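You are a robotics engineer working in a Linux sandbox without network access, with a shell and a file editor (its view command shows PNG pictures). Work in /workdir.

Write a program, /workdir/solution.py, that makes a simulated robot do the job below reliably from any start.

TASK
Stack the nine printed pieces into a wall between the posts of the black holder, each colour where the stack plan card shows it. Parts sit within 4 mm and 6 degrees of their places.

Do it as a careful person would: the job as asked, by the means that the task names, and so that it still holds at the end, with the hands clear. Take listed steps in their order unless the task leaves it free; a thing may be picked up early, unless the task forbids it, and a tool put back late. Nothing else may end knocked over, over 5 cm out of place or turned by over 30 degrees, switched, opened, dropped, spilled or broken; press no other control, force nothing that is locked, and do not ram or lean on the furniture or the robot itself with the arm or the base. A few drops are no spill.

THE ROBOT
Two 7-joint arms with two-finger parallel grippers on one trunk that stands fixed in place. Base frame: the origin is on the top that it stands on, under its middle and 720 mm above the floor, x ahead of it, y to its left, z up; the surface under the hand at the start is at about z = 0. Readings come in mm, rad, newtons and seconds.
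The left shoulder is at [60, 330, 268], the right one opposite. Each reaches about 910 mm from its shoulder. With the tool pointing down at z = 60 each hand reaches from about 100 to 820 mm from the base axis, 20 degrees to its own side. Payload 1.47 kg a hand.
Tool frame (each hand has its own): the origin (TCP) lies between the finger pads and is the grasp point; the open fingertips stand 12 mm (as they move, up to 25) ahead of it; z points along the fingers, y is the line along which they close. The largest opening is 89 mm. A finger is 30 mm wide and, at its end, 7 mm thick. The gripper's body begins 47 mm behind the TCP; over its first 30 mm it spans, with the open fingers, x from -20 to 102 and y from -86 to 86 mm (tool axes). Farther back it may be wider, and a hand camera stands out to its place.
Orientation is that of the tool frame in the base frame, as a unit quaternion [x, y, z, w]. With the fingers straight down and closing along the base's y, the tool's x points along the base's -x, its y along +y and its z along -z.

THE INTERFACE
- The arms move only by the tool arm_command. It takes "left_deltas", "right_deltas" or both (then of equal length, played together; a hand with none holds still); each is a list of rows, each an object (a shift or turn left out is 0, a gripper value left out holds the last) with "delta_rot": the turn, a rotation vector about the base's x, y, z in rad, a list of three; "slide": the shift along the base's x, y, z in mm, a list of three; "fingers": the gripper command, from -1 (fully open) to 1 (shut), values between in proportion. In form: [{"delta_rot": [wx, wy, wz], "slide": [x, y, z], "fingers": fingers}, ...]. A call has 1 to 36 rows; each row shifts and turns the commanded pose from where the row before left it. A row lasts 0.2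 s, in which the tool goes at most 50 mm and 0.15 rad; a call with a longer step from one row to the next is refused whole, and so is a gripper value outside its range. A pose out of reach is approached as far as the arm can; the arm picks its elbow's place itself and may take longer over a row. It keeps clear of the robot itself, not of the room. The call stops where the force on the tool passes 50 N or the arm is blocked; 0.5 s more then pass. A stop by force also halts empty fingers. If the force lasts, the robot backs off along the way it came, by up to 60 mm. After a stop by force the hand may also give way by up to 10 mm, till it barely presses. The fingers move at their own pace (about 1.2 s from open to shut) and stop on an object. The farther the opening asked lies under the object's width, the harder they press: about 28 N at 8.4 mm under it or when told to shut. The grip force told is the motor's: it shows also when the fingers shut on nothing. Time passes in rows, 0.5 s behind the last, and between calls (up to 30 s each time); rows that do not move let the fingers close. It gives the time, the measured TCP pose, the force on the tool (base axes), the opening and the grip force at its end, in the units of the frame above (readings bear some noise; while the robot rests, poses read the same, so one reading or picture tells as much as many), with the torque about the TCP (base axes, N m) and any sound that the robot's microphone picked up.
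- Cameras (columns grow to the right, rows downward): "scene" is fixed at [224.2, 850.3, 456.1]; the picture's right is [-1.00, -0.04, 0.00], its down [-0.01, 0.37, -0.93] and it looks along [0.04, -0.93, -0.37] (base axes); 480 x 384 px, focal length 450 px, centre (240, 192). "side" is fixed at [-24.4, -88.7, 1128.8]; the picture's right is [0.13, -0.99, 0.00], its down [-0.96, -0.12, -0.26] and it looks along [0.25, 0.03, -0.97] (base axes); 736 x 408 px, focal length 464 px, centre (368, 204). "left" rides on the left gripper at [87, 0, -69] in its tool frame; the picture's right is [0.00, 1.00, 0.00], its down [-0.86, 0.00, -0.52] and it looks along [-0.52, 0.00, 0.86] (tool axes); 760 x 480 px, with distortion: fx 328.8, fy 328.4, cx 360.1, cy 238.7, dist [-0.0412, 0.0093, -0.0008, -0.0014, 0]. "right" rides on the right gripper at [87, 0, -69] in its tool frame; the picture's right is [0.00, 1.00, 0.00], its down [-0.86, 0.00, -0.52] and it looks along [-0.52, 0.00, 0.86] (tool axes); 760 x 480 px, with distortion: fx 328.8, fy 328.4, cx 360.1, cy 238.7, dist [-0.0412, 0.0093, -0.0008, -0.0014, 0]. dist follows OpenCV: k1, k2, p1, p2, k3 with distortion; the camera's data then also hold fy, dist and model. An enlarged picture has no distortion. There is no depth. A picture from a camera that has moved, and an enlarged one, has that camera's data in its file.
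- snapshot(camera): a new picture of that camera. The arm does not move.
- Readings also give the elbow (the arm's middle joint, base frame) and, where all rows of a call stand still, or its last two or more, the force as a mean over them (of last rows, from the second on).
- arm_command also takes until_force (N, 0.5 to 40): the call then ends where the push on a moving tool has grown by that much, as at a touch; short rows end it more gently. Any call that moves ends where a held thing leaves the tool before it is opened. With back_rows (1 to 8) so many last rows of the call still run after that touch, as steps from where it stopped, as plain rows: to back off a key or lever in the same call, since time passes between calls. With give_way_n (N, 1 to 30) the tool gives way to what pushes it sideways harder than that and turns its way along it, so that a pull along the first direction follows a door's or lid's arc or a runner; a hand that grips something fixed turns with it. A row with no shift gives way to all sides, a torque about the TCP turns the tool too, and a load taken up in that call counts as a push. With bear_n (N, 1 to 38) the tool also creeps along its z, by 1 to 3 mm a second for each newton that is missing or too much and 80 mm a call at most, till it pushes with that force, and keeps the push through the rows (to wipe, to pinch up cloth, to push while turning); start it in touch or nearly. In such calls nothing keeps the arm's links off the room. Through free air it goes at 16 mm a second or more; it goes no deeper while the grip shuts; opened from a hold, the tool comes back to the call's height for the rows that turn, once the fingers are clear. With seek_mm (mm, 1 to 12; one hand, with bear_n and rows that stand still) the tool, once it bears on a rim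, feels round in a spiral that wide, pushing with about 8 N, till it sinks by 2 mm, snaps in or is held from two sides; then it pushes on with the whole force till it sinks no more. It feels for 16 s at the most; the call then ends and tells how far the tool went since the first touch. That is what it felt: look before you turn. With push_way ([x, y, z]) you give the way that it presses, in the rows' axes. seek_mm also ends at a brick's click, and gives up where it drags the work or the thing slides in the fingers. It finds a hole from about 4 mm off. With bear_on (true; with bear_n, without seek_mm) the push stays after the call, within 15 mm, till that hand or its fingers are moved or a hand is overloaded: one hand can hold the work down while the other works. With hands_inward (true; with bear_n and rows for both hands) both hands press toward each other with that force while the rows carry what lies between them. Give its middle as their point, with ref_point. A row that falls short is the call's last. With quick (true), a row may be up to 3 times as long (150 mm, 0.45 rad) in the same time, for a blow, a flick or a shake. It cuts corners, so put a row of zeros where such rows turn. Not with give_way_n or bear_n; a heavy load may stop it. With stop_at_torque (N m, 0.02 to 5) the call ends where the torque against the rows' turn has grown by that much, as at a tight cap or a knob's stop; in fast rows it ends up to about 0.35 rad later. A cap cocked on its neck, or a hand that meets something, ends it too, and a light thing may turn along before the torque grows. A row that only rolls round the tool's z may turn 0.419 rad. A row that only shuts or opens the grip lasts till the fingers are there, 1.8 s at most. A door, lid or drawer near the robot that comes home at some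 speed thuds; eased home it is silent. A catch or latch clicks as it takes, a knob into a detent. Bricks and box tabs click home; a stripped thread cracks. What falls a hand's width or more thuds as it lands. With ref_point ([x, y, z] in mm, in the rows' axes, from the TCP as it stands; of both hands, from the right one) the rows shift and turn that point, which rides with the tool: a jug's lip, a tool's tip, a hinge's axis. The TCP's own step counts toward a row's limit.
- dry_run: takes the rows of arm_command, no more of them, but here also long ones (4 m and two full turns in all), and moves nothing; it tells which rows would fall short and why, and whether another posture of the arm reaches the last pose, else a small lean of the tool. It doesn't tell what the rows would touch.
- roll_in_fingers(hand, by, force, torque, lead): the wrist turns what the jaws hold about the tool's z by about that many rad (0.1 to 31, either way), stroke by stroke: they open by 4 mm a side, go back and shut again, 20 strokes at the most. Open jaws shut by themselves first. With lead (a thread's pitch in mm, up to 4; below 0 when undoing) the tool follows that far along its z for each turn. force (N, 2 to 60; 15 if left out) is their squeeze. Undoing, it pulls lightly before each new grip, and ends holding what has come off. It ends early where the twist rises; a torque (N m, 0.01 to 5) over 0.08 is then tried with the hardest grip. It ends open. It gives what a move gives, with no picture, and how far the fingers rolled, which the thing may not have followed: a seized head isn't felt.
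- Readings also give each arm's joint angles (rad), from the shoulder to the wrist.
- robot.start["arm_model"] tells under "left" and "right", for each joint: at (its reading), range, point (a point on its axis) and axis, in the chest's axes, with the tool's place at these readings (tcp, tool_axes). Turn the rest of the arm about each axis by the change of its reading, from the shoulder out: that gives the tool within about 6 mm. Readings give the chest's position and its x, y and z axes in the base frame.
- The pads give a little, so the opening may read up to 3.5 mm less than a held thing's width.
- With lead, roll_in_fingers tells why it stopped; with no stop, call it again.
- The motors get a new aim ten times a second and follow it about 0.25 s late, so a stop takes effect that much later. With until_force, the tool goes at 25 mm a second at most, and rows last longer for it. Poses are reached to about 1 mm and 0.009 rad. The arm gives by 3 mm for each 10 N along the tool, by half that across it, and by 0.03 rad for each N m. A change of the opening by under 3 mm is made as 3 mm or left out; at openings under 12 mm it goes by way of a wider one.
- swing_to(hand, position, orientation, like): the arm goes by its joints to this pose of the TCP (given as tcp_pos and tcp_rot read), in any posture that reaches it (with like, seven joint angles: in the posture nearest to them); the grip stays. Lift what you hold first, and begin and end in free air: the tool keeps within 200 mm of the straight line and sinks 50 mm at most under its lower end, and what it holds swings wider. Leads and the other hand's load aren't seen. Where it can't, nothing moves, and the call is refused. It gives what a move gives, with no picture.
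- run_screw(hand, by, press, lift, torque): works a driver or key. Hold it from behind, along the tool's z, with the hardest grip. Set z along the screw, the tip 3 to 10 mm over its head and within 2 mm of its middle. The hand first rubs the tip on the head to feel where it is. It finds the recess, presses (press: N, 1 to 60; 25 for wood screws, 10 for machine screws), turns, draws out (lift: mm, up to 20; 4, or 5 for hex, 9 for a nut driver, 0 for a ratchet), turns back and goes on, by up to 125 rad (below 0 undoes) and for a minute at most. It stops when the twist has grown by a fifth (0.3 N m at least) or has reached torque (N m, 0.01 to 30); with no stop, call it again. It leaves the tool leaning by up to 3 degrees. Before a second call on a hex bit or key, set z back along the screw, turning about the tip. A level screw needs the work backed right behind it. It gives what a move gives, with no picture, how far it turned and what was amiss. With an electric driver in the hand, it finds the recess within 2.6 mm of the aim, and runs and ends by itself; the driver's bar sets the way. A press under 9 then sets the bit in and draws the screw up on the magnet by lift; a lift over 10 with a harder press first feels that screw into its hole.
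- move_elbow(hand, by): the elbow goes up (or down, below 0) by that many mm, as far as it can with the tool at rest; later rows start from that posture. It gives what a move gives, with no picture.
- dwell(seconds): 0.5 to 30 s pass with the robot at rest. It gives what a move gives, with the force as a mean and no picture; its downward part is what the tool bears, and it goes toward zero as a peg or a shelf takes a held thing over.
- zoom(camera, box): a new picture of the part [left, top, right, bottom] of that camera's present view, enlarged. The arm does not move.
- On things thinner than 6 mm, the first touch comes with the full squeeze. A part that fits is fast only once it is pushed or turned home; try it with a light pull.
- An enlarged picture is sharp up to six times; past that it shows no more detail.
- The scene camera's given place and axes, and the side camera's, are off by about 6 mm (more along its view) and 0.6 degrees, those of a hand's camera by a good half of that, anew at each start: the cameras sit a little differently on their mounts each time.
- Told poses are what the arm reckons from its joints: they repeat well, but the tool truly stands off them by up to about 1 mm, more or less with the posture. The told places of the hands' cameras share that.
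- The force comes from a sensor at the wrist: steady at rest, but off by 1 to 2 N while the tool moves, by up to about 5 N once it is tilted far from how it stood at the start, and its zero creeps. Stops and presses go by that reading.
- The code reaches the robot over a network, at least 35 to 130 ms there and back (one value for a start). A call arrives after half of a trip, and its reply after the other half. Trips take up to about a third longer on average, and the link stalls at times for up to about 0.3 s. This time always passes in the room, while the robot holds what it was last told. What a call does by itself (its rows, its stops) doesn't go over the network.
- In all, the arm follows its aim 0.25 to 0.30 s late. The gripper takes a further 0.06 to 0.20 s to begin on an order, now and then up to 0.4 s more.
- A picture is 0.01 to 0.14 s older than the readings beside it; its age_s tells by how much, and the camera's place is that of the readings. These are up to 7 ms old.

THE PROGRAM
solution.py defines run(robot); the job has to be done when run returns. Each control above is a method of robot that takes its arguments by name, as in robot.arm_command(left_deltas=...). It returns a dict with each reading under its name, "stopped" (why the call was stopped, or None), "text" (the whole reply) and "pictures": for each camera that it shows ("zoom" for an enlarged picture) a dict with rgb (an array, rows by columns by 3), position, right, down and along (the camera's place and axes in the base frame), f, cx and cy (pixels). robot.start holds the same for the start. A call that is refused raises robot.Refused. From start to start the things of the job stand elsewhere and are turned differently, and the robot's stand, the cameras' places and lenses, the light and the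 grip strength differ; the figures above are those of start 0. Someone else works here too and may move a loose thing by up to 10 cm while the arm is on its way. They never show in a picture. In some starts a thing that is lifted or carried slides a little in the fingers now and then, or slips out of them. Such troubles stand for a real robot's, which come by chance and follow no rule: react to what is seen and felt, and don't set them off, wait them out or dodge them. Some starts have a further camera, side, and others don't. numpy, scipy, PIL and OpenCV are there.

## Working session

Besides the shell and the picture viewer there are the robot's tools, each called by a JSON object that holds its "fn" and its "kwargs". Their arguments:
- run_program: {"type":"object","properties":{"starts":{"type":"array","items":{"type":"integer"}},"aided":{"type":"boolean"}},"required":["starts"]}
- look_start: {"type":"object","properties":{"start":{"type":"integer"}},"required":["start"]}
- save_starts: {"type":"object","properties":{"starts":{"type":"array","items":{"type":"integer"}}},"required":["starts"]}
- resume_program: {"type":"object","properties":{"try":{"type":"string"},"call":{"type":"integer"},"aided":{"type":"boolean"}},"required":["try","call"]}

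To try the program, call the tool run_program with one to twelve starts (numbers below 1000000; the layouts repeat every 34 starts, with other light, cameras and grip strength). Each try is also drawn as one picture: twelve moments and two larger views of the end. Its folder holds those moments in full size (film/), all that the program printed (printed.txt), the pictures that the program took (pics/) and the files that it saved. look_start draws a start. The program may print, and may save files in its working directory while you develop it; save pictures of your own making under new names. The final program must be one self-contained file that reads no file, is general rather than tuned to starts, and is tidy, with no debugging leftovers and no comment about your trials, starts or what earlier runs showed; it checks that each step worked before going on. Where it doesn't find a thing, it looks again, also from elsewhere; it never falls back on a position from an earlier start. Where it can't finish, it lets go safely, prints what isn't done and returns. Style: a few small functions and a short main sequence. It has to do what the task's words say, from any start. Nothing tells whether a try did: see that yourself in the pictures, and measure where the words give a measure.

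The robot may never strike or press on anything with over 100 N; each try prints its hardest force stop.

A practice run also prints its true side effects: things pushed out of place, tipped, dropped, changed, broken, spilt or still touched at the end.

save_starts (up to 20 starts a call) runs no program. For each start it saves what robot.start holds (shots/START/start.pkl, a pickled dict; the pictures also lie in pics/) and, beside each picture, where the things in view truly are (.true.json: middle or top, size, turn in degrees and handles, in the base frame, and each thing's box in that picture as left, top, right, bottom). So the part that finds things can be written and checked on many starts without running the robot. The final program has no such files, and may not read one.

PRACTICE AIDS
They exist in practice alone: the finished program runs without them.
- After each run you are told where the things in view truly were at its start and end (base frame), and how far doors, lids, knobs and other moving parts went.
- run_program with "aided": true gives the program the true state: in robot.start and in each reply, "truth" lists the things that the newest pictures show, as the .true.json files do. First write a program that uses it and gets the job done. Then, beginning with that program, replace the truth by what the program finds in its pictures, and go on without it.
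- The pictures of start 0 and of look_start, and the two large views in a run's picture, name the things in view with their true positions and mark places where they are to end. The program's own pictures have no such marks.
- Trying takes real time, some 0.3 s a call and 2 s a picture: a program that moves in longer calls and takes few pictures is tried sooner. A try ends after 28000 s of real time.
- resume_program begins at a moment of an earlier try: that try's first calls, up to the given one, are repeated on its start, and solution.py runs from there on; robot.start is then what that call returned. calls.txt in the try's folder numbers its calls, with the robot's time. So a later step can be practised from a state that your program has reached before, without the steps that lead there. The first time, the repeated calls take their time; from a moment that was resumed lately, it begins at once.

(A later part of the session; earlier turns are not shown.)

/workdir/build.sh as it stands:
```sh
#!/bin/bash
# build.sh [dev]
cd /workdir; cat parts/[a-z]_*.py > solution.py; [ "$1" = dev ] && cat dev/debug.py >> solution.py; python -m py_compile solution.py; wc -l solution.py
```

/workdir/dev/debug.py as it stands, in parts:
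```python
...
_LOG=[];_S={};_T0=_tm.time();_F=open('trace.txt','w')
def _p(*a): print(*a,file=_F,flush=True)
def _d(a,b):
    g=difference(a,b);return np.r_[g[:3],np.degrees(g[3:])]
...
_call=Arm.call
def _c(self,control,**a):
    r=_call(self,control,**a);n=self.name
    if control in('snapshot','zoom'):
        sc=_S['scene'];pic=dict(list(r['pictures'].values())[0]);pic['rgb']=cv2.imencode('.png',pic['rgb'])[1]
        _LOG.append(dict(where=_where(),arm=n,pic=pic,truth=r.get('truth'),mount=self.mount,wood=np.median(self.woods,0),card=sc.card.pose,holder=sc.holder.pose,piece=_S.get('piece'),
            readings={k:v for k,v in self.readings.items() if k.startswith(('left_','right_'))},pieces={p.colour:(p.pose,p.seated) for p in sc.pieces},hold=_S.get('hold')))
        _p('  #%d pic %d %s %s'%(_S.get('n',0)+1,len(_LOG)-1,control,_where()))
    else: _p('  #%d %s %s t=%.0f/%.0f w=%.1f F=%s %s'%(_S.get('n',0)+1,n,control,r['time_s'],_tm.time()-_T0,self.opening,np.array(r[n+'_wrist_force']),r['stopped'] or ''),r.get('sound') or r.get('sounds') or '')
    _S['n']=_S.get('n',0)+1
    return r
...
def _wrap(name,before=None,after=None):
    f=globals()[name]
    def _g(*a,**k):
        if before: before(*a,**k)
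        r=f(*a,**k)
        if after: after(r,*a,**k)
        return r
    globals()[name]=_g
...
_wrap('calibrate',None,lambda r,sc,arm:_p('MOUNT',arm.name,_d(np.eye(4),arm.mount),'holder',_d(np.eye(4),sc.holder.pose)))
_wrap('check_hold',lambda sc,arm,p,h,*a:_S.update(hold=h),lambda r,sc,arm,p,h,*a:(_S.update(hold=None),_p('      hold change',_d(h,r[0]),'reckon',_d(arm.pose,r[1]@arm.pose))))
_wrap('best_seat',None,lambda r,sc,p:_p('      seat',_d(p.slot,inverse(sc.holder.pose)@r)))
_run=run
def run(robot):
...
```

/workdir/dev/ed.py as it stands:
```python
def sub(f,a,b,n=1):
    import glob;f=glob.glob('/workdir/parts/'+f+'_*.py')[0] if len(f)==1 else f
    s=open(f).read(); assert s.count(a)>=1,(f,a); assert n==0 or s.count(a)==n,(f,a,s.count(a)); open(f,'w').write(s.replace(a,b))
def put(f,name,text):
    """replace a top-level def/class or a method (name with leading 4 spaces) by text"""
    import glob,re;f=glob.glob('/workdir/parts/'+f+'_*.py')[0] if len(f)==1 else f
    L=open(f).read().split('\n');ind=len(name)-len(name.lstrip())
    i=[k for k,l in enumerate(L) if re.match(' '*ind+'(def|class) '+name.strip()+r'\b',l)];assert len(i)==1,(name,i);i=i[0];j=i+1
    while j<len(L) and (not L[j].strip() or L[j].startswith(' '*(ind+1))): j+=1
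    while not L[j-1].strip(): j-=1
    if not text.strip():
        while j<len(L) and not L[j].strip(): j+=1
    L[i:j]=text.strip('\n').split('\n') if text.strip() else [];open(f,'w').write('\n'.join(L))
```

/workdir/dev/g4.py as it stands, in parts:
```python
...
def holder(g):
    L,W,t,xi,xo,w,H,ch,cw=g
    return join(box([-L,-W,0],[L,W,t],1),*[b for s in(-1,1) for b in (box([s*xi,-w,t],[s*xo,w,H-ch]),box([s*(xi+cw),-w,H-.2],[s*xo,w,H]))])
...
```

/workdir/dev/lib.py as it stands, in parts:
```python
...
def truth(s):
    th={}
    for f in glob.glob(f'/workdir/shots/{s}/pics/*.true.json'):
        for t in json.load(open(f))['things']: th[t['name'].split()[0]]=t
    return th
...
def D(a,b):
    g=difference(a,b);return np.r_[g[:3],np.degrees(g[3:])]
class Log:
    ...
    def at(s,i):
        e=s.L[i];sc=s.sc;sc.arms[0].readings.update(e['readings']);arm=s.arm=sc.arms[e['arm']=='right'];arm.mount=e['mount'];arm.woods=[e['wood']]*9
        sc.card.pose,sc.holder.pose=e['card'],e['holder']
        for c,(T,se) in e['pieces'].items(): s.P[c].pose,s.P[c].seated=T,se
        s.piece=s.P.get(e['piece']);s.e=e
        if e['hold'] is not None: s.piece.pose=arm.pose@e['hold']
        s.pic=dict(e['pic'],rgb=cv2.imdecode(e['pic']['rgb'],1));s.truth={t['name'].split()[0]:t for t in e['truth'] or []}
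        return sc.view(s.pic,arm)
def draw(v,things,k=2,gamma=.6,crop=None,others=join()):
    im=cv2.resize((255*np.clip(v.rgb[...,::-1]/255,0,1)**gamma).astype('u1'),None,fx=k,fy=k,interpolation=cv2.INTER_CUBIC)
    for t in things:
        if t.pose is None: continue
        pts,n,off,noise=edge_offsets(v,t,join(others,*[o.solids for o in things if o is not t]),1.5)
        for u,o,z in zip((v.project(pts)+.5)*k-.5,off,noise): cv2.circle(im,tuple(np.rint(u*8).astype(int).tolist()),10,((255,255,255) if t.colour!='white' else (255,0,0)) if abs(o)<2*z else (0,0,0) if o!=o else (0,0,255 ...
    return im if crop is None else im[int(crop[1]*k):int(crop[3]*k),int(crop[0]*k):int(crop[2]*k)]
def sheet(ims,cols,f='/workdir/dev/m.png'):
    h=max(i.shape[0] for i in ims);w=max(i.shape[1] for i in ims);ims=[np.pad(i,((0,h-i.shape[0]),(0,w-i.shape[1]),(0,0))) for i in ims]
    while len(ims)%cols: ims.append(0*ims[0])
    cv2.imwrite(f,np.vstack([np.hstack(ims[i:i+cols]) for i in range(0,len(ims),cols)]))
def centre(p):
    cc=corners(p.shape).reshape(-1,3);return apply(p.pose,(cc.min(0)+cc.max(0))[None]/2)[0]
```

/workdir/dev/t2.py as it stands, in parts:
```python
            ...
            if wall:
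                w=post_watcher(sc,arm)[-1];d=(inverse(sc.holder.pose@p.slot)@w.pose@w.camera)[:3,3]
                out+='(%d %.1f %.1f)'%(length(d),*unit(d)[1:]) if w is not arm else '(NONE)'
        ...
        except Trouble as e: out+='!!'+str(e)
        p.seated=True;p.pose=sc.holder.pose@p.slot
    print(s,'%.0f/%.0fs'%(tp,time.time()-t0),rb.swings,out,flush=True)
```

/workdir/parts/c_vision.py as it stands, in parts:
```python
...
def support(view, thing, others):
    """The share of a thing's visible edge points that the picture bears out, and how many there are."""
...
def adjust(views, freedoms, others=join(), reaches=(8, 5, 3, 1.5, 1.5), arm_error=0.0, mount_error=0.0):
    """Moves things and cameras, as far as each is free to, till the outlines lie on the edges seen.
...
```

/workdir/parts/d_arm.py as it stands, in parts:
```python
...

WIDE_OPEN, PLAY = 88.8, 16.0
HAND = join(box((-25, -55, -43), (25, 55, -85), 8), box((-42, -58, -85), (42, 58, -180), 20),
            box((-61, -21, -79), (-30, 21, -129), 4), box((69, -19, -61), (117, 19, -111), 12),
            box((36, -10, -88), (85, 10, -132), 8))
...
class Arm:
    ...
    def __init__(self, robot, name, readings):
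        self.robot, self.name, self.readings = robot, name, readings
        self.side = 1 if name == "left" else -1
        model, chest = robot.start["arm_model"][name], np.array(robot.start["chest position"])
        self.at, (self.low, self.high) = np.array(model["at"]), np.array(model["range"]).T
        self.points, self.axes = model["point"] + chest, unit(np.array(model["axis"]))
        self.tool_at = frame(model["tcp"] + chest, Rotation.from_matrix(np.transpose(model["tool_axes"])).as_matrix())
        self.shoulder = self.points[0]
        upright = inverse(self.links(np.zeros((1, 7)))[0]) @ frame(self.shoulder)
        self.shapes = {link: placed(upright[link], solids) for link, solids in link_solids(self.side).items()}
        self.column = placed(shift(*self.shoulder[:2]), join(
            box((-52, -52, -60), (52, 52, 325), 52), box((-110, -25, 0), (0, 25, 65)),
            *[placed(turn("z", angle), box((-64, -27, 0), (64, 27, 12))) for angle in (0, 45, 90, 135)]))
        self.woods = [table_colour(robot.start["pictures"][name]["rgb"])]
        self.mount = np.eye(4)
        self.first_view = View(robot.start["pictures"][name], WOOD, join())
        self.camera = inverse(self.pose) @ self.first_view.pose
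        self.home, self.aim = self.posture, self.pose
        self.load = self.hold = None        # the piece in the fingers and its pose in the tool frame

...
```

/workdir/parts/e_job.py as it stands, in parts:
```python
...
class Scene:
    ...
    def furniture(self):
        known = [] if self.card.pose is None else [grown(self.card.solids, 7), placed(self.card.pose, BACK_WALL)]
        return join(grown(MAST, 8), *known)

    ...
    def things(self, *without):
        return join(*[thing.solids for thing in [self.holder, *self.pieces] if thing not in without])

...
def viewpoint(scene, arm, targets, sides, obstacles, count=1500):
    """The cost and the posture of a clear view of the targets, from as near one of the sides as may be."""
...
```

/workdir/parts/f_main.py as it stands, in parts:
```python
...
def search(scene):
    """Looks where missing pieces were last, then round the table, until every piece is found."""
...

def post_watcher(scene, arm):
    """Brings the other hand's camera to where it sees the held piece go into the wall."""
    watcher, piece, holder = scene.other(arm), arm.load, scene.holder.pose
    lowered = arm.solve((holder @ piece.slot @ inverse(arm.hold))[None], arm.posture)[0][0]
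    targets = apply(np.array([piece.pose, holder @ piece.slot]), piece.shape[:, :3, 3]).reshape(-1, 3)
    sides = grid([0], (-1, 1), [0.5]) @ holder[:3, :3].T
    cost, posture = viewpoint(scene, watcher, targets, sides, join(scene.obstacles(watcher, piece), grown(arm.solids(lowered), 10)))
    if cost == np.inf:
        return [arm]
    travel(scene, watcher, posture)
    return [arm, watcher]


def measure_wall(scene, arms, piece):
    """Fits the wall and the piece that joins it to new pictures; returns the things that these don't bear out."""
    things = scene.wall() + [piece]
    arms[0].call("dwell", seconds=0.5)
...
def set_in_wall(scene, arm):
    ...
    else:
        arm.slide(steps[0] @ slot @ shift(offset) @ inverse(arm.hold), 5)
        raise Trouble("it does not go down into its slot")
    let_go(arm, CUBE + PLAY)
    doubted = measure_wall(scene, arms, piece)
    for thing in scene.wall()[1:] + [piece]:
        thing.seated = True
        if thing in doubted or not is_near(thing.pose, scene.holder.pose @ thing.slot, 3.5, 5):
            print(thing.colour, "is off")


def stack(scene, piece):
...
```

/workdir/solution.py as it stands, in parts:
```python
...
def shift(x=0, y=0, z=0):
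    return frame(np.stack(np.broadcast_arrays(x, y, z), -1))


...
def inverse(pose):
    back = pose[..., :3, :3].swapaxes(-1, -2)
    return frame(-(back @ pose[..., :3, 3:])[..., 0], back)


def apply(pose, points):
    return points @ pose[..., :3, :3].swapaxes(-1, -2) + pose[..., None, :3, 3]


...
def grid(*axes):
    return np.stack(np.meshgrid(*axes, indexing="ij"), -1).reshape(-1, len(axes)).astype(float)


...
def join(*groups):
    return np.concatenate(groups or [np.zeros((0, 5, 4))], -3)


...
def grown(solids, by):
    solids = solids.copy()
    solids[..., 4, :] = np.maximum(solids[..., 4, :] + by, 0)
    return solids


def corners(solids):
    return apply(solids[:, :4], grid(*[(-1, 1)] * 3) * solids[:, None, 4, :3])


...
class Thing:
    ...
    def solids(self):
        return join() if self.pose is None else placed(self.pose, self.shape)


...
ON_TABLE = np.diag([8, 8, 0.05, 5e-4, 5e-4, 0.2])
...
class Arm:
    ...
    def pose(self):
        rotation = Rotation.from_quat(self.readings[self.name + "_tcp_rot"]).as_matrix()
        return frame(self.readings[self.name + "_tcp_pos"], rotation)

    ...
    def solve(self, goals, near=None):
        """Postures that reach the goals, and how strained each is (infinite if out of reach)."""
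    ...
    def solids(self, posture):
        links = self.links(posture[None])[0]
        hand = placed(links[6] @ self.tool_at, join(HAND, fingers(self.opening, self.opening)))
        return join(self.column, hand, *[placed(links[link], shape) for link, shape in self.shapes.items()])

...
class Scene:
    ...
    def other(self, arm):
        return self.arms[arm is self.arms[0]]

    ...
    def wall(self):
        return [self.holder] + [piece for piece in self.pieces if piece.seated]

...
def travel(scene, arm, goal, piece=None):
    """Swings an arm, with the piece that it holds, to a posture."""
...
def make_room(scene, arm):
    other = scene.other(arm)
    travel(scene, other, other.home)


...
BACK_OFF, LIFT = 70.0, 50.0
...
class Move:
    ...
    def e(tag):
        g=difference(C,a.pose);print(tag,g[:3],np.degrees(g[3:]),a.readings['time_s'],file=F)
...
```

```bash
cd /workdir/dev && python - <<'EOF'
from ed import *
sub('d','''        self.shoulder = self.points[0]
''','''        self.shoulder, self.high[0] = self.points[0], MAST_BEARING
''')
sub('d','''WIDE_OPEN, PLAY = 88.8, 16.0
''','''WIDE_OPEN, PLAY = 88.8, 16.0
MAST_BEARING = 1.8      # the first joint's angle at which an arm would go behind the mast
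''')
sub('/workdir/dev/t2.py','''        p.seated=True;''','''        for a in sc.arms: a.load=None
        p.seated=True;''')
EOF
cd /workdir; (python dev/t2.py 0 3 4 7 5 6 8 > /tmp/a.txt 2>&1 &  python dev/t2.py 9 10 1 2 12 13 15 > /tmp/b.txt 2>&1; wait); cat /tmp/a.txt /tmp/b.txt
```

```text
    right [ 1.1  0.3  0.   1.9 -0.3  1.7  2.8] [280.5 -33.4 175. ] {}
    right [-1.6 -0.4  0.   2.1  0.   1.4  0. ] [  49.5 -688.9  326.2] {}
0 17/34s 106  te:l45/45l0/0l45/45L0/0(414 0.5 0.8) or:l45/45R60/30(420 0.5 0.9) re:r45/45L0/0(397 -0.7 0.7) pi:r45/45r30/33R27/0(379 0.4 0.8) wh:r45/45R45/45(375 0.2 0.9) gr:!!the right arm has no free way ye:r45/45R0/0(417 -0.4 0.7) pu:r30/60R0/0(359 0.5 0.8) bl:l30/60L45/45(419 0.4 0.9)
3 18/30s 93  te:l30/60l45/45L0/0(366 0.7 0.7) or:l30/60L60/30(378 0.7 0.6) re:l15/15l45/45L0/0(343 0.7 0.8) pi:r45/45r15/48R27/0(493 -0.9 0.3) wh:r45/45L60/30(345 0.2 0.9) gr:l45/60L30/15(364 0.6 0.7) ye:l45/45L0/0(329 0.7 0.7) pu:l15/15l30/60L0/0(341 0.7 0.7) bl:l45/60L30/15(343 0.7 0.6)
4 17/30s 105  te:l45/45L45/45(364 0.6 0.4) or:l45/45L0/0(372 0.7 0.5) re:l45/45L0/0(316 0.8 0.6) pi:r45/45l45/18L27/0(432 -0.7 0.6) wh:l60/30L30/60(476 0.0 0.9) gr:l45/60L30/15(353 0.5 0.8) ye:l30/60L0/0(322 0.8 0.6) pu:r45/45L0/0(383 0.6 0.7) bl:l45/45L45/45(362 -0.0 0.8)
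7 16/28s 91  te:r30/60r45/45R0/0(365 0.6 0.8) or:r30/60R60/30(347 0.7 0.6) re:r45/45R0/0(339 0.7 0.7) pi:r45/45r30/33R27/0(348 0.7 0.7) wh:r0/0r45/45R60/30(394 0.0 0.8) gr:l45/60L30/15(426 -0.8 0.4) ye:r45/45R0/0(361 0.6 0.7) pu:r30/60R0/0(366 0.6 0.7) bl:l60/30R45/45(449 0.1 0.9)
    left [-1.6 -0.4  0.   2.1  0.   1.4  0. ] [ 49.4 688.9 326.2] {}
    left [ 1.6 -0.4 -0.   2.4 -0.6  1.  -0.8] [129.7 -71.9 284.3] {}
5 19/36s 104  te:l30/60l60/30L0/0(322 0.7 0.7) or:r60/30R15/15(341 0.7 0.8) re:r30/60R0/0(371 0.6 0.8) pi:r30/60r15/48R27/0(347 0.7 0.7) wh:r45/45R45/45!!the left arm has no free way gr:l45/60L45/0(357 0.6 0.8) ye:r30/60R0/0(389 0.7 0.6) pu:r30/60R0/0(332 0.8 0.5) bl:l45/60L30/15(361 0.7 0.7)
6 19/35s 107  te:r60/30r45/45R0/0(322 0.7 0.7) or:l30/60L60/30(391 0.7 0.6) re:r30/30r45/45R0/0(342 0.7 0.6) pi:r60/30r30/33R27/0(357 0.6 0.8) wh:r30/60R30/60(342 0.6 0.8) gr:l45/60L45/0(346 0.7 0.7) ye:l30/60L0/0(322 0.8 0.5) pu:r30/60R0/0(364 0.6 0.8) bl:l45/60L30/15(346 0.7 0.6)
    right [-1.6 -0.4  0.   2.1  0.   1.4  0. ] [  49.6 -689.1  326.1] {}
    right [ 0.6  0.1  0.8  2.4 -2.3  0.3  0.6] [141.6 179.6 151.5] {}
8 16/31s 101  te:l30/60L60/30!!the right arm has no free way or:l30/60L60/30(377 0.7 0.7) re:r60/30L0/0(335 0.8 0.6) pi:r45/45r45/18L27/0(463 -0.6 0.6) wh:l45/45L60/30(341 0.8 0.6) gr:l60/52L15/30(367 0.7 0.5) ye:l45/45L0/0(322 0.7 0.7) pu:l30/60L0/0(335 0.7 0.6) bl:l30/60L45/45(385 0.0 0.8)
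9 15/27s 92  te:l30/60l45/45L0/0(366 0.7 0.7) or:l30/60L60/30(378 0.7 0.6) re:l45/60L45/0(320 0.8 0.6) pi:l60/30l60/57L27/0(349 0.7 0.8) wh:r0/0r45/45L60/30(339 0.8 0.5) gr:l45/60L45/0(347 0.7 0.7) ye:l45/45L0/0(327 0.7 0.7) pu:r60/30L0/0(358 0.7 0.7) bl:l60/30L45/45(421 -0.1 0.9)
10 17/31s 110  te:l45/45L60/30(327 0.7 0.6) or:l0/0l30/60L0/0(420 -0.8 0.6) re:r45/45L0/0(369 -0.8 0.6) pi:r30/60r30/33R27/0(414 -0.6 0.7) wh:l45/45L60/30(327 0.7 0.7) gr:l60/30L60/30(580 -0.2 0.9) ye:l30/60L0/0(342 0.7 0.7) pu:l45/45L0/0(391 0.6 0.7) bl:l30/60L45/45(372 0.6 0.8)
1 18/30s 106  te:l30/60r60/30R0/0(340 0.7 0.7) or:l45/45L0/0(476 -0.9 0.4) re:r45/60R45/0(326 0.8 0.6) pi:r45/45r45/18R27/0(350 0.6 0.7) wh:r45/45R45/45(332 0.7 0.7) gr:l45/60L45/0(592 -0.8 0.4) ye:l30/60L0/0(337 0.7 0.7) pu:r45/45R0/0(354 0.6 0.7) bl:l30/60L45/45(319 0.8 0.6)
    right [ 1.1  0.3  0.   1.9 -0.3  1.7  2.8] [288.3 -29.6 175. ] {}
    right [-1.6 -0.4  0.   2.1  0.   1.4  0. ] [  49.5 -689.   326. ] {}
2 17/31s 97  te:l60/30l60/30L0/0(322 0.7 0.7) or:l15/15l45/45L0/0(500 -0.9 0.4) re:r30/60R0/0(332 0.7 0.7) pi:r45/45r30/33R27/0(359 0.6 0.7) wh:r45/45R45/45(332 0.7 0.7) gr:!!the right arm has no free way ye:r30/60R0/0(355 0.6 0.7) pu:r30/60R0/0(346 0.7 0.7) bl:l45/60L30/15(367 0.6 0.8)
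12 22/37s 117  te:l45/45l45/45R0/0(353 0.6 0.7) or:l0/0l30/60L0/0(370 -0.9 0.5) re:l0/0l60/30L0/0(325 0.7 0.7) pi:r45/45r30/33R27/0(451 -0.8 0.6) wh:r30/60R60/30(437 0.1 0.8) gr:l45/60L45/0(357 0.6 0.7) ye:r45/45R0/0(381 -0.8 0.5) pu:r45/45R0/0(542 -0.6 0.7) bl:l30/60L45/45(329 0.7 0.7)
13 16/29s 89  te:l30/60L60/30(359 0.7 0.7) or:l60/30L0/0(342 0.7 0.7) re:r60/30R0/0(377 -0.9 0.3) pi:l60/30l60/57L27/0(365 0.7 0.7) wh:r45/45L60/30(332 0.7 0.6) gr:l45/60L30/15(387 0.7 0.6) ye:l60/30L0/0(399 0.6 0.8) pu:r0/0r45/45R15/15(393 -0.9 0.5) bl:l45/60L30/15(333 0.6 0.4)
15 20/34s 102  te:r45/45r45/45R0/0(322 0.7 0.7) or:l0/0l45/45L0/0(376 -0.7 0.6) re:l45/45L0/0(370 -0.8 0.6) pi:r45/45r30/33R27/0(427 -0.7 0.7) wh:r60/30R60/30(344 0.5 0.7) gr:l45/60L45/0(405 0.3 0.8) ye:r45/45R0/0(341 0.7 0.6) pu:r30/60R0/0(375 -0.7 0.6) bl:l45/45L45/45(317 0.8 0.5)
```

```bash
cd /workdir/dev && python - <<'EOF'
from ed import *
put('f','post_watcher','''
def post_watcher(scene, arm):
    """Brings the other hand, if it can get there, to where it sees the held piece go into the wall.
    Returns the arms that see it."""
    watcher, piece, slot = scene.other(arm), arm.load, scene.holder.pose @ arm.load.slot
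    lowered = arm.solve(slot @ inverse(arm.hold) @ shift(z=(0, -BACK_OFF)), arm.posture)[0]
    obstacles = join(scene.obstacles(watcher, piece), *[grown(arm.solids(posture), 10) for posture in lowered])
    targets = apply(np.array([piece.pose, slot]), piece.shape[:, :3, 3]).reshape(-1, 3)
    for height in (0.5, 1, 2):
        cost, posture = viewpoint(scene, watcher, targets, grid([0], (-1, 1), [height]) @ slot[:3, :3].T, obstacles)
        with suppress(Trouble):
            if cost < np.inf:
                travel(scene, watcher, posture)
                return [arm, watcher]
    return [arm]
''')
sub('f','''            print(thing.colour, "is off")
''','''            print(thing.colour, "is off")
    make_room(scene, arm)
''')
s=open('debug.py').read()
s=s.replace("pieces={p.colour:(p.pose,p.seated) for p in sc.pieces},hold=_S.get('hold')))","pieces={p.colour:(p.pose,p.seated) for p in sc.pieces},found={p.colour:p.found for p in sc.pieces},hold=None,n=_S.get('n',0)+1,loads={a.name:(a.load.colour,a.hold) for a in sc.arms if a.load}))")
s=s.replace("    r=_call(self,control,**a);n=self.name\n","""    n=self.name
    try: r=_call(self,control,**a)
    except Trouble as e:
        _S['n']=_S.get('n',0)+1;_p('  #%d %s %s TROUBLE %s'%(_S['n'],n,control,e),'' if isinstance(e,Refusal) else self.readings['text'][:300].replace('\\n',' '));raise
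""")
i=s.index("_wrap('check_hold'");j=s.index('_run=run')
s=s[:i]+'''def _centre(p):
    cc=corners(p.shape).reshape(-1,3);return apply(p.pose,(cc.min(0)+cc.max(0))[None]/2)[0]
def _mw(r,sc,arms,p):
    tr={t['name'].split()[0]:t for e in _LOG[-2:] for t in e['truth'] or []}
    _p('      MEASURE',len(arms),'change(tool)',_d(inverse(arms[0].pose)@_S['was'],inverse(arms[0].pose)@p.pose),'slot off',_d(p.slot,inverse(sc.holder.pose)@p.pose),'vs truth',(_centre(p)-tr[p.colour]['centre'])@sc.holder.pose[:3,:3] if p.colour in tr else '','DOUBT '+str([t.colour for t in r]) if r else '')
    if not arms[0].load:
        for t in sc.wall()[1:]: _p('         ',t.colour,_d(t.slot,inverse(sc.holder.pose)@t.pose))
_wrap('measure_wall',lambda sc,arms,p:_S.update(was=p.pose),_mw)
_wrap('best_entry',None,lambda r,sc,p:_p('      entry',np.array(r)))
_print=print
def print(*a,**k):
    _print(*a,**k)
    if 'file' not in k: _p('PRINT',*a)
'''+s[j:]
open('debug.py','w').write(s)
sub('/workdir/dev/lib.py','''        if e['hold'] is not None: s.piece.pose=arm.pose@e['hold']
''','''        if e['hold'] is not None: s.piece.pose=arm.pose@e['hold']
        for c,f in e.get('found',{}).items(): s.P[c].found=f
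        for a in sc.arms: c,a.hold=e.get('loads',{}).get(a.name,(None,None));a.load=s.P.get(c)
''')
EOF
cd /workdir; ./build.sh dev; python -m pyflakes solution.py 2>&1 | head; cat dev/debug.py | sed -n 8,28p
```

```text
1348 solution.py
python3.13: No module named pyflakes
def _d(a,b):
    g=difference(a,b);return np.r_[g[:3],np.degrees(g[3:])]
def _where(): return '/'.join(f.name for f in _tb.extract_stack() if f.name in globals() and not f.name.startswith('_') and f.name not in('run','stack'))
_call=Arm.call
def _c(self,control,**a):
    n=self.name
    try: r=_call(self,control,**a)
    except Trouble as e:
        _S['n']=_S.get('n',0)+1;_p('  #%d %s %s TROUBLE %s'%(_S['n'],n,control,e),'' if isinstance(e,Refusal) else self.readings['text'][:300].replace('\n',' '));raise
    if control in('snapshot','zoom'):
        sc=_S['scene'];pic=dict(list(r['pictures'].values())[0]);pic['rgb']=cv2.imencode('.png',pic['rgb'])[1]
        _LOG.append(dict(where=_where(),arm=n,pic=pic,truth=r.get('truth'),mount=self.mount,wood=np.median(self.woods,0),card=sc.card.pose,holder=sc.holder.pose,piece=_S.get('piece'),
            readings={k:v for k,v in self.readings.items() if k.startswith(('left_','right_'))},pieces={p.colour:(p.pose,p.seated) for p in sc.pieces},found={p.colour:p.found for p in sc.pieces},hold=None,n=_S.get('n',0)+1,loads={a.name:(a.load.colour,a.hold) for a in sc.arms if a.load}))
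        _p('  #%d pic %d %s %s'%(_S.get('n',0)+1,len(_LOG)-1,control,_where()))
    else: _p('  #%d %s %s t=%.0f/%.0f w=%.1f F=%s %s'%(_S.get('n',0)+1,n,control,r['time_s'],_tm.time()-_T0,self.opening,np.array(r[n+'_wrist_force']),r['stopped'] or ''),r.get('sound') or r.get('sounds') or '')
    _S['n']=_S.get('n',0)+1
    return r
Arm.call=_c
_slide=Arm.slide
def _s(self,goal,*a,**k):
    d=_d(self.pose,goal);r=_slide(self,goal,*a,**k);_p('      slide',d[:3],'err',_d(goal,self.pose));return r
```

{"fn": "run_program", "kwargs": {"starts": [0,4,3], "aided": true}}

```text
start 0: the program ran to its end; ended at 717 s after 409 calls; force stops 0; side effects: none; picture: runs/010_start0/film.png
truly, at the start (base frame, mm): teal straight piece middle [460.0, 143.0, 14.0], turned -71.0 degrees; purple t-shaped piece middle [166.0, -403.0, 14.0], turned 24.0 degrees; orange l-shaped piece middle [328.0, 180.0, 14.0], turned 111.0 degrees; pink l-shaped piece middle [330.0, -452.0, 14.0], turned -109.0 degrees; red zigzag piece middle [174.0, -249.0, 14.0], turned -126.0 degrees; green zigzag piece middle [404.0, 315.0, 14.0], turned 5.0 degrees; blue t-shaped piece middle [238.0, 303.0, 14.0], turned 177.0 degrees; white l-shaped piece middle [349.0, -296.0, 14.0], turned 94.0 degrees; yellow square piece middle [173.0, 156.0, 14.0], turned 16.0 degrees; stack plan card middle [525.0, -181.0, 133.0], turned -88.0 degrees
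truly, at the end (base frame, mm): teal straight piece middle [281.0, -8.0, 22.0], turned 90.0 degrees; purple t-shaped piece middle [166.0, -403.0, 14.0], turned 24.0 degrees; orange l-shaped piece middle [282.0, -106.0, 36.0], turned -90.0 degrees; pink l-shaped piece middle [282.0, -134.0, 36.0], turned -90.0 degrees; red zigzag piece middle [282.0, -50.0, 63.0], turned -90.0 degrees; green zigzag piece middle [343.0, 271.0, 29.0], turned 105.0 degrees; blue t-shaped piece middle [238.0, 303.0, 14.0], turned 177.0 degrees; white l-shaped piece middle [282.0, -79.0, 91.0], turned -90.0 degrees; yellow square piece middle [173.0, 156.0, 14.0], turned 16.0 degrees
teal piece: it is not where it was
teal piece: it is not where it was
orange piece: it is not where it was
red piece: it is not where it was
pink piece: it is not where it was
white piece: it is not where it was
green piece: it is not where it was
green piece: it is not where it was
green piece: it is not where it was
green piece: it is not where it was
green piece: it is not where it was
green piece: it is not where it was
green piece: it is not where it was
green piece: it is not where it was
green piece: it is not where it was
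green piece: it is not where it was
Not done: the green piece could not be stacked
real 837 s, cpu 108 s, 103 pictures

start 4: the program ran to its end; ended at 192 s after 108 calls; force stops 0; side effects: none; picture: runs/010_start4/film.png
truly, at the start (base frame, mm): teal straight piece middle [436.0, 413.0, 14.0], turned -64.0 degrees; purple t-shaped piece middle [228.0, -118.0, 14.0], turned 24.0 degrees; orange l-shaped piece middle [373.0, 543.0, 14.0], turned 65.0 degrees; pink l-shaped piece middle [473.0, 5.0, 14.0], turned 97.0 degrees; red zigzag piece middle [130.0, 183.0, 14.0], turned -65.0 degrees; green zigzag piece middle [405.0, 697.0, 14.0], turned -128.0 degrees; blue t-shaped piece middle [138.0, 644.0, 14.0], turned -154.0 degrees; white l-shaped piece middle [360.0, 63.0, 14.0], turned 18.0 degrees; yellow square piece middle [205.0, 520.0, 14.0], turned -90.0 degrees
truly, at the end (base frame, mm): teal straight piece middle [252.0, 702.0, 56.0], turned -31.0 degrees; purple t-shaped piece middle [228.0, -118.0, 14.0], turned 24.0 degrees; orange l-shaped piece middle [373.0, 543.0, 14.0], turned 65.0 degrees; pink l-shaped piece middle [473.0, 5.0, 14.0], turned 97.0 degrees; red zigzag piece middle [130.0, 183.0, 14.0], turned -65.0 degrees; green zigzag piece middle [405.0, 697.0, 14.0], turned -128.0 degrees; blue t-shaped piece middle [138.0, 644.0, 14.0], turned -154.0 degrees; white l-shaped piece middle [360.0, 63.0, 14.0], turned 18.0 degrees; yellow square piece middle [205.0, 520.0, 14.0], turned -90.0 degrees
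teal piece: it is not where it was
teal piece: it is not where it was
teal piece: it is not where it was
teal piece: it is not where it was
teal piece: it is not where it was
teal piece: it is not where it was
teal piece: it is not where it was
teal piece: it is not where it was
teal piece: it is not where it was
teal piece: it is not where it was
Not done: the teal piece could not be stacked
real 245 s, cpu 44 s, 32 pictures

start 3: the program ran to its end; ended at 213 s after 120 calls; force stops 0; side effects: none; picture: runs/010_start3/film.png
truly, at the start (base frame, mm): teal straight piece middle [621.0, 220.0, 14.0], turned -125.0 degrees; purple t-shaped piece middle [160.0, 24.0, 14.0], turned 16.0 degrees; orange l-shaped piece middle [577.0, 303.0, 14.0], turned 48.0 degrees; pink l-shaped piece middle [231.0, -122.0, 14.0], turned 105.0 degrees; red zigzag piece middle [178.0, 160.0, 14.0], turned -118.0 degrees; green zigzag piece middle [683.0, 478.0, 14.0], turned -14.0 degrees; blue t-shaped piece middle [519.0, 547.0, 14.0], turned -70.0 degrees; white l-shaped piece middle [324.0, 1.0, 14.0], turned 99.0 degrees; yellow square piece middle [499.0, 361.0, 14.0], turned -114.0 degrees; stack plan card middle [584.0, -13.0, 133.0], turned -136.0 degrees
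truly, at the end (base frame, mm): teal straight piece middle [264.0, 388.0, 56.0], turned 177.0 degrees; purple t-shaped piece middle [160.0, 24.0, 14.0], turned 16.0 degrees; orange l-shaped piece middle [577.0, 303.0, 14.0], turned 48.0 degrees; pink l-shaped piece middle [231.0, -122.0, 14.0], turned 105.0 degrees; red zigzag piece middle [178.0, 160.0, 14.0], turned -118.0 degrees; green zigzag piece middle [683.0, 478.0, 14.0], turned -14.0 degrees; blue t-shaped piece middle [519.0, 547.0, 14.0], turned -70.0 degrees; white l-shaped piece middle [324.0, 1.0, 14.0], turned 99.0 degrees; yellow square piece middle [499.0, 361.0, 14.0], turned -114.0 degrees
teal piece: it is not where it was
teal piece: it is not where it was
teal piece: it is not where it was
teal piece: it is not where it was
teal piece: it is not where it was
teal piece: it is not where it was
teal piece: it is not where it was
teal piece: it is not where it was
teal piece: it is not where it was
teal piece: it is not where it was
Not done: the teal piece could not be stacked
real 282 s, cpu 52 s, 38 pictures
```

```bash
cd /workdir; grep -E "MOUNT|PLAN|PRINT|MEASURE|entry|pic .*confirm" runs/010_start0/trace.txt | cut -c1-220 | head -120; cat > dev/fails.py <<'EOF'
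from lib import *
import re
# fails.py run start [max]: pictures right before each PRINT
g=Log(sys.argv[1],sys.argv[2]);ims=[];last=None
for l in open(g.dir+'/trace.txt'):
    m=re.search(r' pic (\d+) ',l)
    if m: last=int(m.group(1))
    if l.startswith('PRINT') and last is not None:
        v=g.at(last);p=g.piece;o=join(g.sc.furniture(),g.sc.things(p));s0=support(v,p,o);t=replace(p);adjust([v],{t:ON_TABLE},o)
        print(last,l.strip(),'%.2f %d'%s0,'-> %.2f %d'%support(v,t,o),D(p.pose,t.pose),centre(t)-g.truth[p.colour]['centre'] if p.colour in g.truth else '')
        im=draw(v,[t],1,others=o)[60:420,130:630].copy();cv2.putText(im,str(last),(4,20),0,.6,(255,255,255),2);ims.append(im);last=None
sheet(ims[:int((sys.argv+[9])[3])],3)
EOF
python dev/fails.py 10 0
```

```text
MOUNT left [ 0.79  1.43 -1.72  0.2   0.1  -0.04] holder [281.6  -50.94  -0.02   0.02  -0.01 -89.94]
MOUNT right [-2.91 -0.71 -1.15  0.05  0.02 -0.02] holder [282.29 -50.01  -0.04   0.04  -0.03 -89.99]
PLAN teal left cost 16.6 at [460.35 142.8   13.6 ] tilt 60 w 27.2 -> [482.25 250.02  55.76] 30
  #33 pic 8 snapshot pick/confirm
  #45 pic 10 snapshot set_on_table/confirm
PLAN teal left cost 15.2 at [482.13 248.83  55.75] tilt 45 w 27.2 -> [462.27 130.02  13.73] 45
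  #48 pic 11 snapshot pick/confirm
PRINT teal piece: it is not where it was
PLAN teal left cost 14.8 at [480.13 248.9   55.75] tilt 45 w 27.2 -> [462.26 210.02  13.74] 45
  #61 pic 15 snapshot pick/confirm
PRINT teal piece: it is not where it was
PLAN teal left cost 15.4 at [480.63 249.15  55.75] tilt 30 w 27.2 -> [462.26 170.02  13.73] 60
  #73 pic 19 snapshot pick/confirm
  #85 pic 21 snapshot set_on_table/confirm
PLAN teal left cost 4.2 at [461.94 168.42  13.73] tilt 0 w 27.2 -> wall 0
  #88 pic 22 snapshot pick/confirm
      MEASURE 2 change(tool) [ 2.34 -0.16  0.45  0.12  0.02 -0.04] slot off [ 10.2  -60.03  27.96   0.24  -0.04   0.03] vs truth [ 0.22  0.22 -0.53] 
      entry [ 0. -0.]
      MEASURE 2 change(tool) [ 0.16  0.51 -0.3  -0.01 -0.07  0.02] slot off [ 0.77 -0.94 19.41  0.23  0.03  0.01] vs truth [-0.21  0.32 -0.03] 
      entry [ 0. -0.]
      MEASURE 2 change(tool) [ 0.15 -0.01  0.21  0.04  0.05 -0.  ] slot off [ 1.16 -0.71  0.2   0.35 -0.1   0.01] vs truth [ 0.16  0.56 -0.24] 
PLAN orange left cost 12.4 at [336.49 174.85  13.59] tilt 15 w 27.2 -> [322.26 170.    13.62] 15
  #118 pic 29 snapshot pick/confirm
  #129 pic 31 snapshot set_on_table/confirm
PLAN orange left cost 17.2 at [321.57 169.36  13.62] tilt 45 w 27.2 -> [402.27 150.01  20.68] 45
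  #131 pic 32 snapshot pick/confirm
  #143 pic 34 snapshot set_on_table/confirm
PRINT orange piece: it is not where it was
PLAN orange left cost 3.5 at [400.96 149.48  20.68] tilt 0 w 27.2 -> wall 0
  #148 pic 36 snapshot pick/confirm
      MEASURE 2 change(tool) [ 1.34  0.31 -1.05 -0.26 -0.08 -0.02] slot off [ -9.49 -60.67  50.42   0.46  -0.14  -0.15] vs truth [-0.48  0.49 -0.05] 
      entry [ 1.4 -0. ]
      MEASURE 2 change(tool) [ 0.23  0.02 -0.03  0.09 -0.15  0.11] slot off [ 1.09 -0.7  40.11 -0.12 -0.3  -0.19] vs truth [ 0.07  0.54 -0.3 ] 
      entry [ 1.2 -0. ]
      MEASURE 2 change(tool) [-0.06 -0.26  0.24 -0.32 -0.09  0.06] slot off [-0.37 -0.62  0.64  0.12  0.02 -0.25] vs truth [-0.36 -0.39  0.19] 
PLAN red right cost 21.2 at [ 175.3  -246.61   13.6 ] tilt 45 w 55.2 -> [442.26 190.02  27.72] 45
  #178 pic 43 snapshot pick/confirm
  #191 pic 45 snapshot set_on_table/confirm
PRINT red piece: it is not where it was
PLAN red left cost 3.1 at [446.05 188.88  27.71] tilt 0 w 27.2 -> wall 0
  #199 pic 47 snapshot pick/confirm
      MEASURE 2 change(tool) [-0.75  0.05  2.03 -0.14  4.21 -0.29] slot off [  0.37 -60.07  48.08   0.32   4.12  -0.03] vs truth [ 0.4   0.13 -0.41] 
      entry [-1.4  0.4]
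      MEASURE 2 change(tool) [ 0.34 -0.03  0.13 -0.12 -0.53  0.17] slot off [-1.22 -0.33 39.89  0.21 -0.54 -0.12] vs truth [-0.2  -0.12 -0.55] 
      entry [-1.3  1.2]
      MEASURE 2 change(tool) [ 0.05  0.31  0.81 -0.31 -0.06 -0.32] slot off [ 0.52  0.33 -0.6   0.42 -0.2   0.21] vs truth [ 0.54  0.57 -0.04] 
PLAN pink right cost 13.6 at [ 334.31 -460.86   13.6 ] tilt 45 w 27.2 -> [ 262.35 -470.01   48.49] 45
  #231 pic 54 snapshot pick/confirm
  #243 pic 56 snapshot set_on_table/confirm
PRINT pink piece: it is not where it was
PLAN pink right cost 12.2 at [ 262.96 -471.09   48.49] tilt 30 w 27.2 -> [ 282.35 -470.01   27.54] 33
  #260 pic 61 snapshot pick/confirm
  #271 pic 63 snapshot set_on_table/confirm
PLAN pink right cost 4.1 at [ 282.67 -470.51   27.54] tilt 27 w 27.2 -> wall 0
  #274 pic 64 snapshot pick/confirm
      MEASURE 2 change(tool) [ 0.09  0.11  0.28  0.2   0.12 -0.15] slot off [ -7.73 -60.1  105.84   0.4    0.15   0.3 ] vs truth [ 0.29  0.11 -0.64] 
      entry [ 0.3 -0. ]
      MEASURE 2 change(tool) [-0.15  0.08  0.24  0.1  -0.16  0.21] slot off [ 0.6  -0.26 96.56  0.34  0.15 -0.23] vs truth [-0.4   0.01 -0.88] 
      entry [ 0.4 -0. ]
      MEASURE 2 change(tool) [-0.44 -0.39 -0.39  0.41  0.4  -0.19] slot off [ 0.04 -0.   -0.06  0.34 -0.65  0.45] vs truth [ 0.13  0.26 -0.59] 
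PLAN white right cost 18.3 at [ 341.12 -290.72   13.61] tilt 45 w 27.2 -> [ 262.34 -390.01   34.5 ] 45
  #304 pic 71 snapshot pick/confirm
  #316 pic 73 snapshot set_on_table/confirm
PRINT white piece: it is not where it was
PLAN white right cost 7.8 at [ 262.91 -390.41   34.5 ] tilt 30 w 27.2 -> wall 60
  #321 pic 75 snapshot pick/confirm
      MEASURE 2 change(tool) [-0.83 -0.37  0.88  0.11 -0.14 -0.01] slot off [ -7.68 -59.58  49.39  -0.14   0.34   0.01] vs truth [ 0.32 -0.41 -1.05] 
      entry [ 1.6 -1. ]
      MEASURE 2 change(tool) [ 0.13  0.13 -0.36  0.15 -0.23  0.04] slot off [ 2.02 -0.1  40.56  0.02  0.1  -0.13] vs truth [0.03 0.11 0.13] 
      entry [ 1.6 -0.8]
      MEASURE 2 change(tool) [ 0.08  0.25  0.04  0.05 -0.17  0.35] slot off [ 0.71 -0.06 -1.1   0.39  0.45 -0.32] vs truth [-0.32  0.25 -0.49] 
PLAN green left cost 18.2 at [403.15 314.29  13.61] tilt 60 w 27.2 -> [342.25 270.    29.18] 52
  #352 pic 82 snapshot pick/confirm
  #363 pic 84 snapshot set_on_table/confirm
PRINT green piece: it is not where it was
PLAN green left cost 4.3 at [343.16 270.43  29.18] tilt 45 w 27.2 -> wall 0
  #368 pic 86 snapshot pick/confirm
PRINT green piece: it is not where it was
PLAN green left cost 4.3 at [342.65 270.64  29.18] tilt 45 w 27.2 -> wall 0
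  #373 pic 88 snapshot pick/confirm
PRINT green piece: it is not where it was
PLAN green left cost 4.3 at [343.04 270.24  29.18] tilt 45 w 27.2 -> wall 0
  #378 pic 90 snapshot pick/confirm
PRINT green piece: it is not where it was
PLAN green left cost 4.3 at [342.67 270.12  29.18] tilt 45 w 27.2 -> wall 0
  #383 pic 92 snapshot pick/confirm
PRINT green piece: it is not where it was
PLAN green left cost 4.3 at [343.02 270.63  29.17] tilt 45 w 27.2 -> wall 0
  #388 pic 94 snapshot pick/confirm
PRINT green piece: it is not where it was
PLAN green left cost 4.3 at [342.4  269.84  29.17] tilt 45 w 27.2 -> wall 0
  #393 pic 96 snapshot pick/confirm
PRINT green piece: it is not where it was
PLAN green left cost 4.3 at [342.59 269.67  29.17] tilt 45 w 27.2 -> wall 0
  #398 pic 98 snapshot pick/confirm
PRINT green piece: it is not where it was
PLAN green left cost 4.3 at [342.22 270.36  29.17] tilt 45 w 27.2 -> wall 0
  #403 pic 100 snapshot pick/confirm
PRINT green piece: it is not where it was
PLAN green left cost 4.3 at [342.62 270.87  29.17] tilt 45 w 27.2 -> wall 0
  #408 pic 102 snapshot pick/confirm
PRINT green piece: it is not where it was
PRINT Not done: the green piece could not be stacked
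PRINT real 837 s, cpu 108 s, 103 pictures
11 PRINT teal piece: it is not where it was 0.45 88 -> 0.93 134 [-0.3 -0.4 -0.   0.  -0.   5.1] [-0.2 -0.6 -0.3]
15 PRINT teal piece: it is not where it was 0.93 88 -> 0.88 134 [ 1.5 -1.1  0.   0.   0.   5.6] [-0.4 -1.2 -0.2]
34 PRINT orange piece: it is not where it was 0.69 142 -> 0.96 142 [-1.6 -0.3  0.   0.   0.  -0.1] [-0.8 -0.5 -0.3]
45 PRINT red piece: it is not where it was 0.67 148 -> 0.93 137 [ 4.6  0.   0.   0.  -0.   2.2] [ 0.8  0.  -0.3]
56 PRINT pink piece: it is not where it was 0.96 85 -> 1.00 85 [ 0.9 -0.7 -0.   0.   0.  -0.3] [ 0.2 -0.8 -0.5]
73 PRINT white piece: it is not where it was 0.93 126 -> 0.97 127 [-0.9 -0.1  0.  -0.  -0.   1.3] [-1.3  0.8 -0.5]
84 PRINT green piece: it is not where it was 0.95 128 -> 0.95 128 [ 0.5  0.7 -0.  -0.  -0.  -0.3] [-0.3 -0.3  0.2]
86 PRINT green piece: it is not where it was 0.63 68 -> 0.82 68 [-0.6 -1.5 -0.  -0.  -0.   0. ] [-0.5 -2.   0.2]
88 PRINT green piece: it is not where it was 0.75 68 -> 1.00 68 [-0.3 -1.2 -0.  -0.  -0.   0.3] [-0.7 -1.5  0.2]
90 PRINT green piece: it is not where it was 0.74 68 -> 1.00 68 [-0.8 -0.6 -0.  -0.  -0.  -0.4] [-0.7 -1.4  0.2]
92 PRINT green piece: it is not where it was 0.90 68 -> 0.94 68 [-0.2 -0.6 -0.  -0.  -0.   0.4] [-0.5 -1.5  0.2]
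94 PRINT green piece: it is not where it was 0.65 68 -> 1.00 68 [-0.7 -1.2 -0.  -0.  -0.  -0. ] [-0.7 -1.5  0.2]
96 PRINT green piece: it is not where it was 0.91 68 -> 0.91 68 [-0.6  0.4 -0.  -0.  -0.  -0.5] [-1.2 -0.8  0.1]
98 PRINT green piece: it is not where it was 0.99 68 -> 0.99 68 [-0.  -0.7 -0.  -0.  -0.  -0.4] [-0.5 -2.   0.2]
100 PRINT green piece: it is not where it was 1.00 68 -> 0.97 68 [ 0.2 -1.4 -0.  -0.  -0.  -0.4] [-0.5 -2.   0.2]
102 PRINT green piece: it is not where it was 0.74 68 -> 0.88 68 [-0.1 -1.6 -0.  -0.  -0.   0.2] [-0.5 -1.8  0.2]
```

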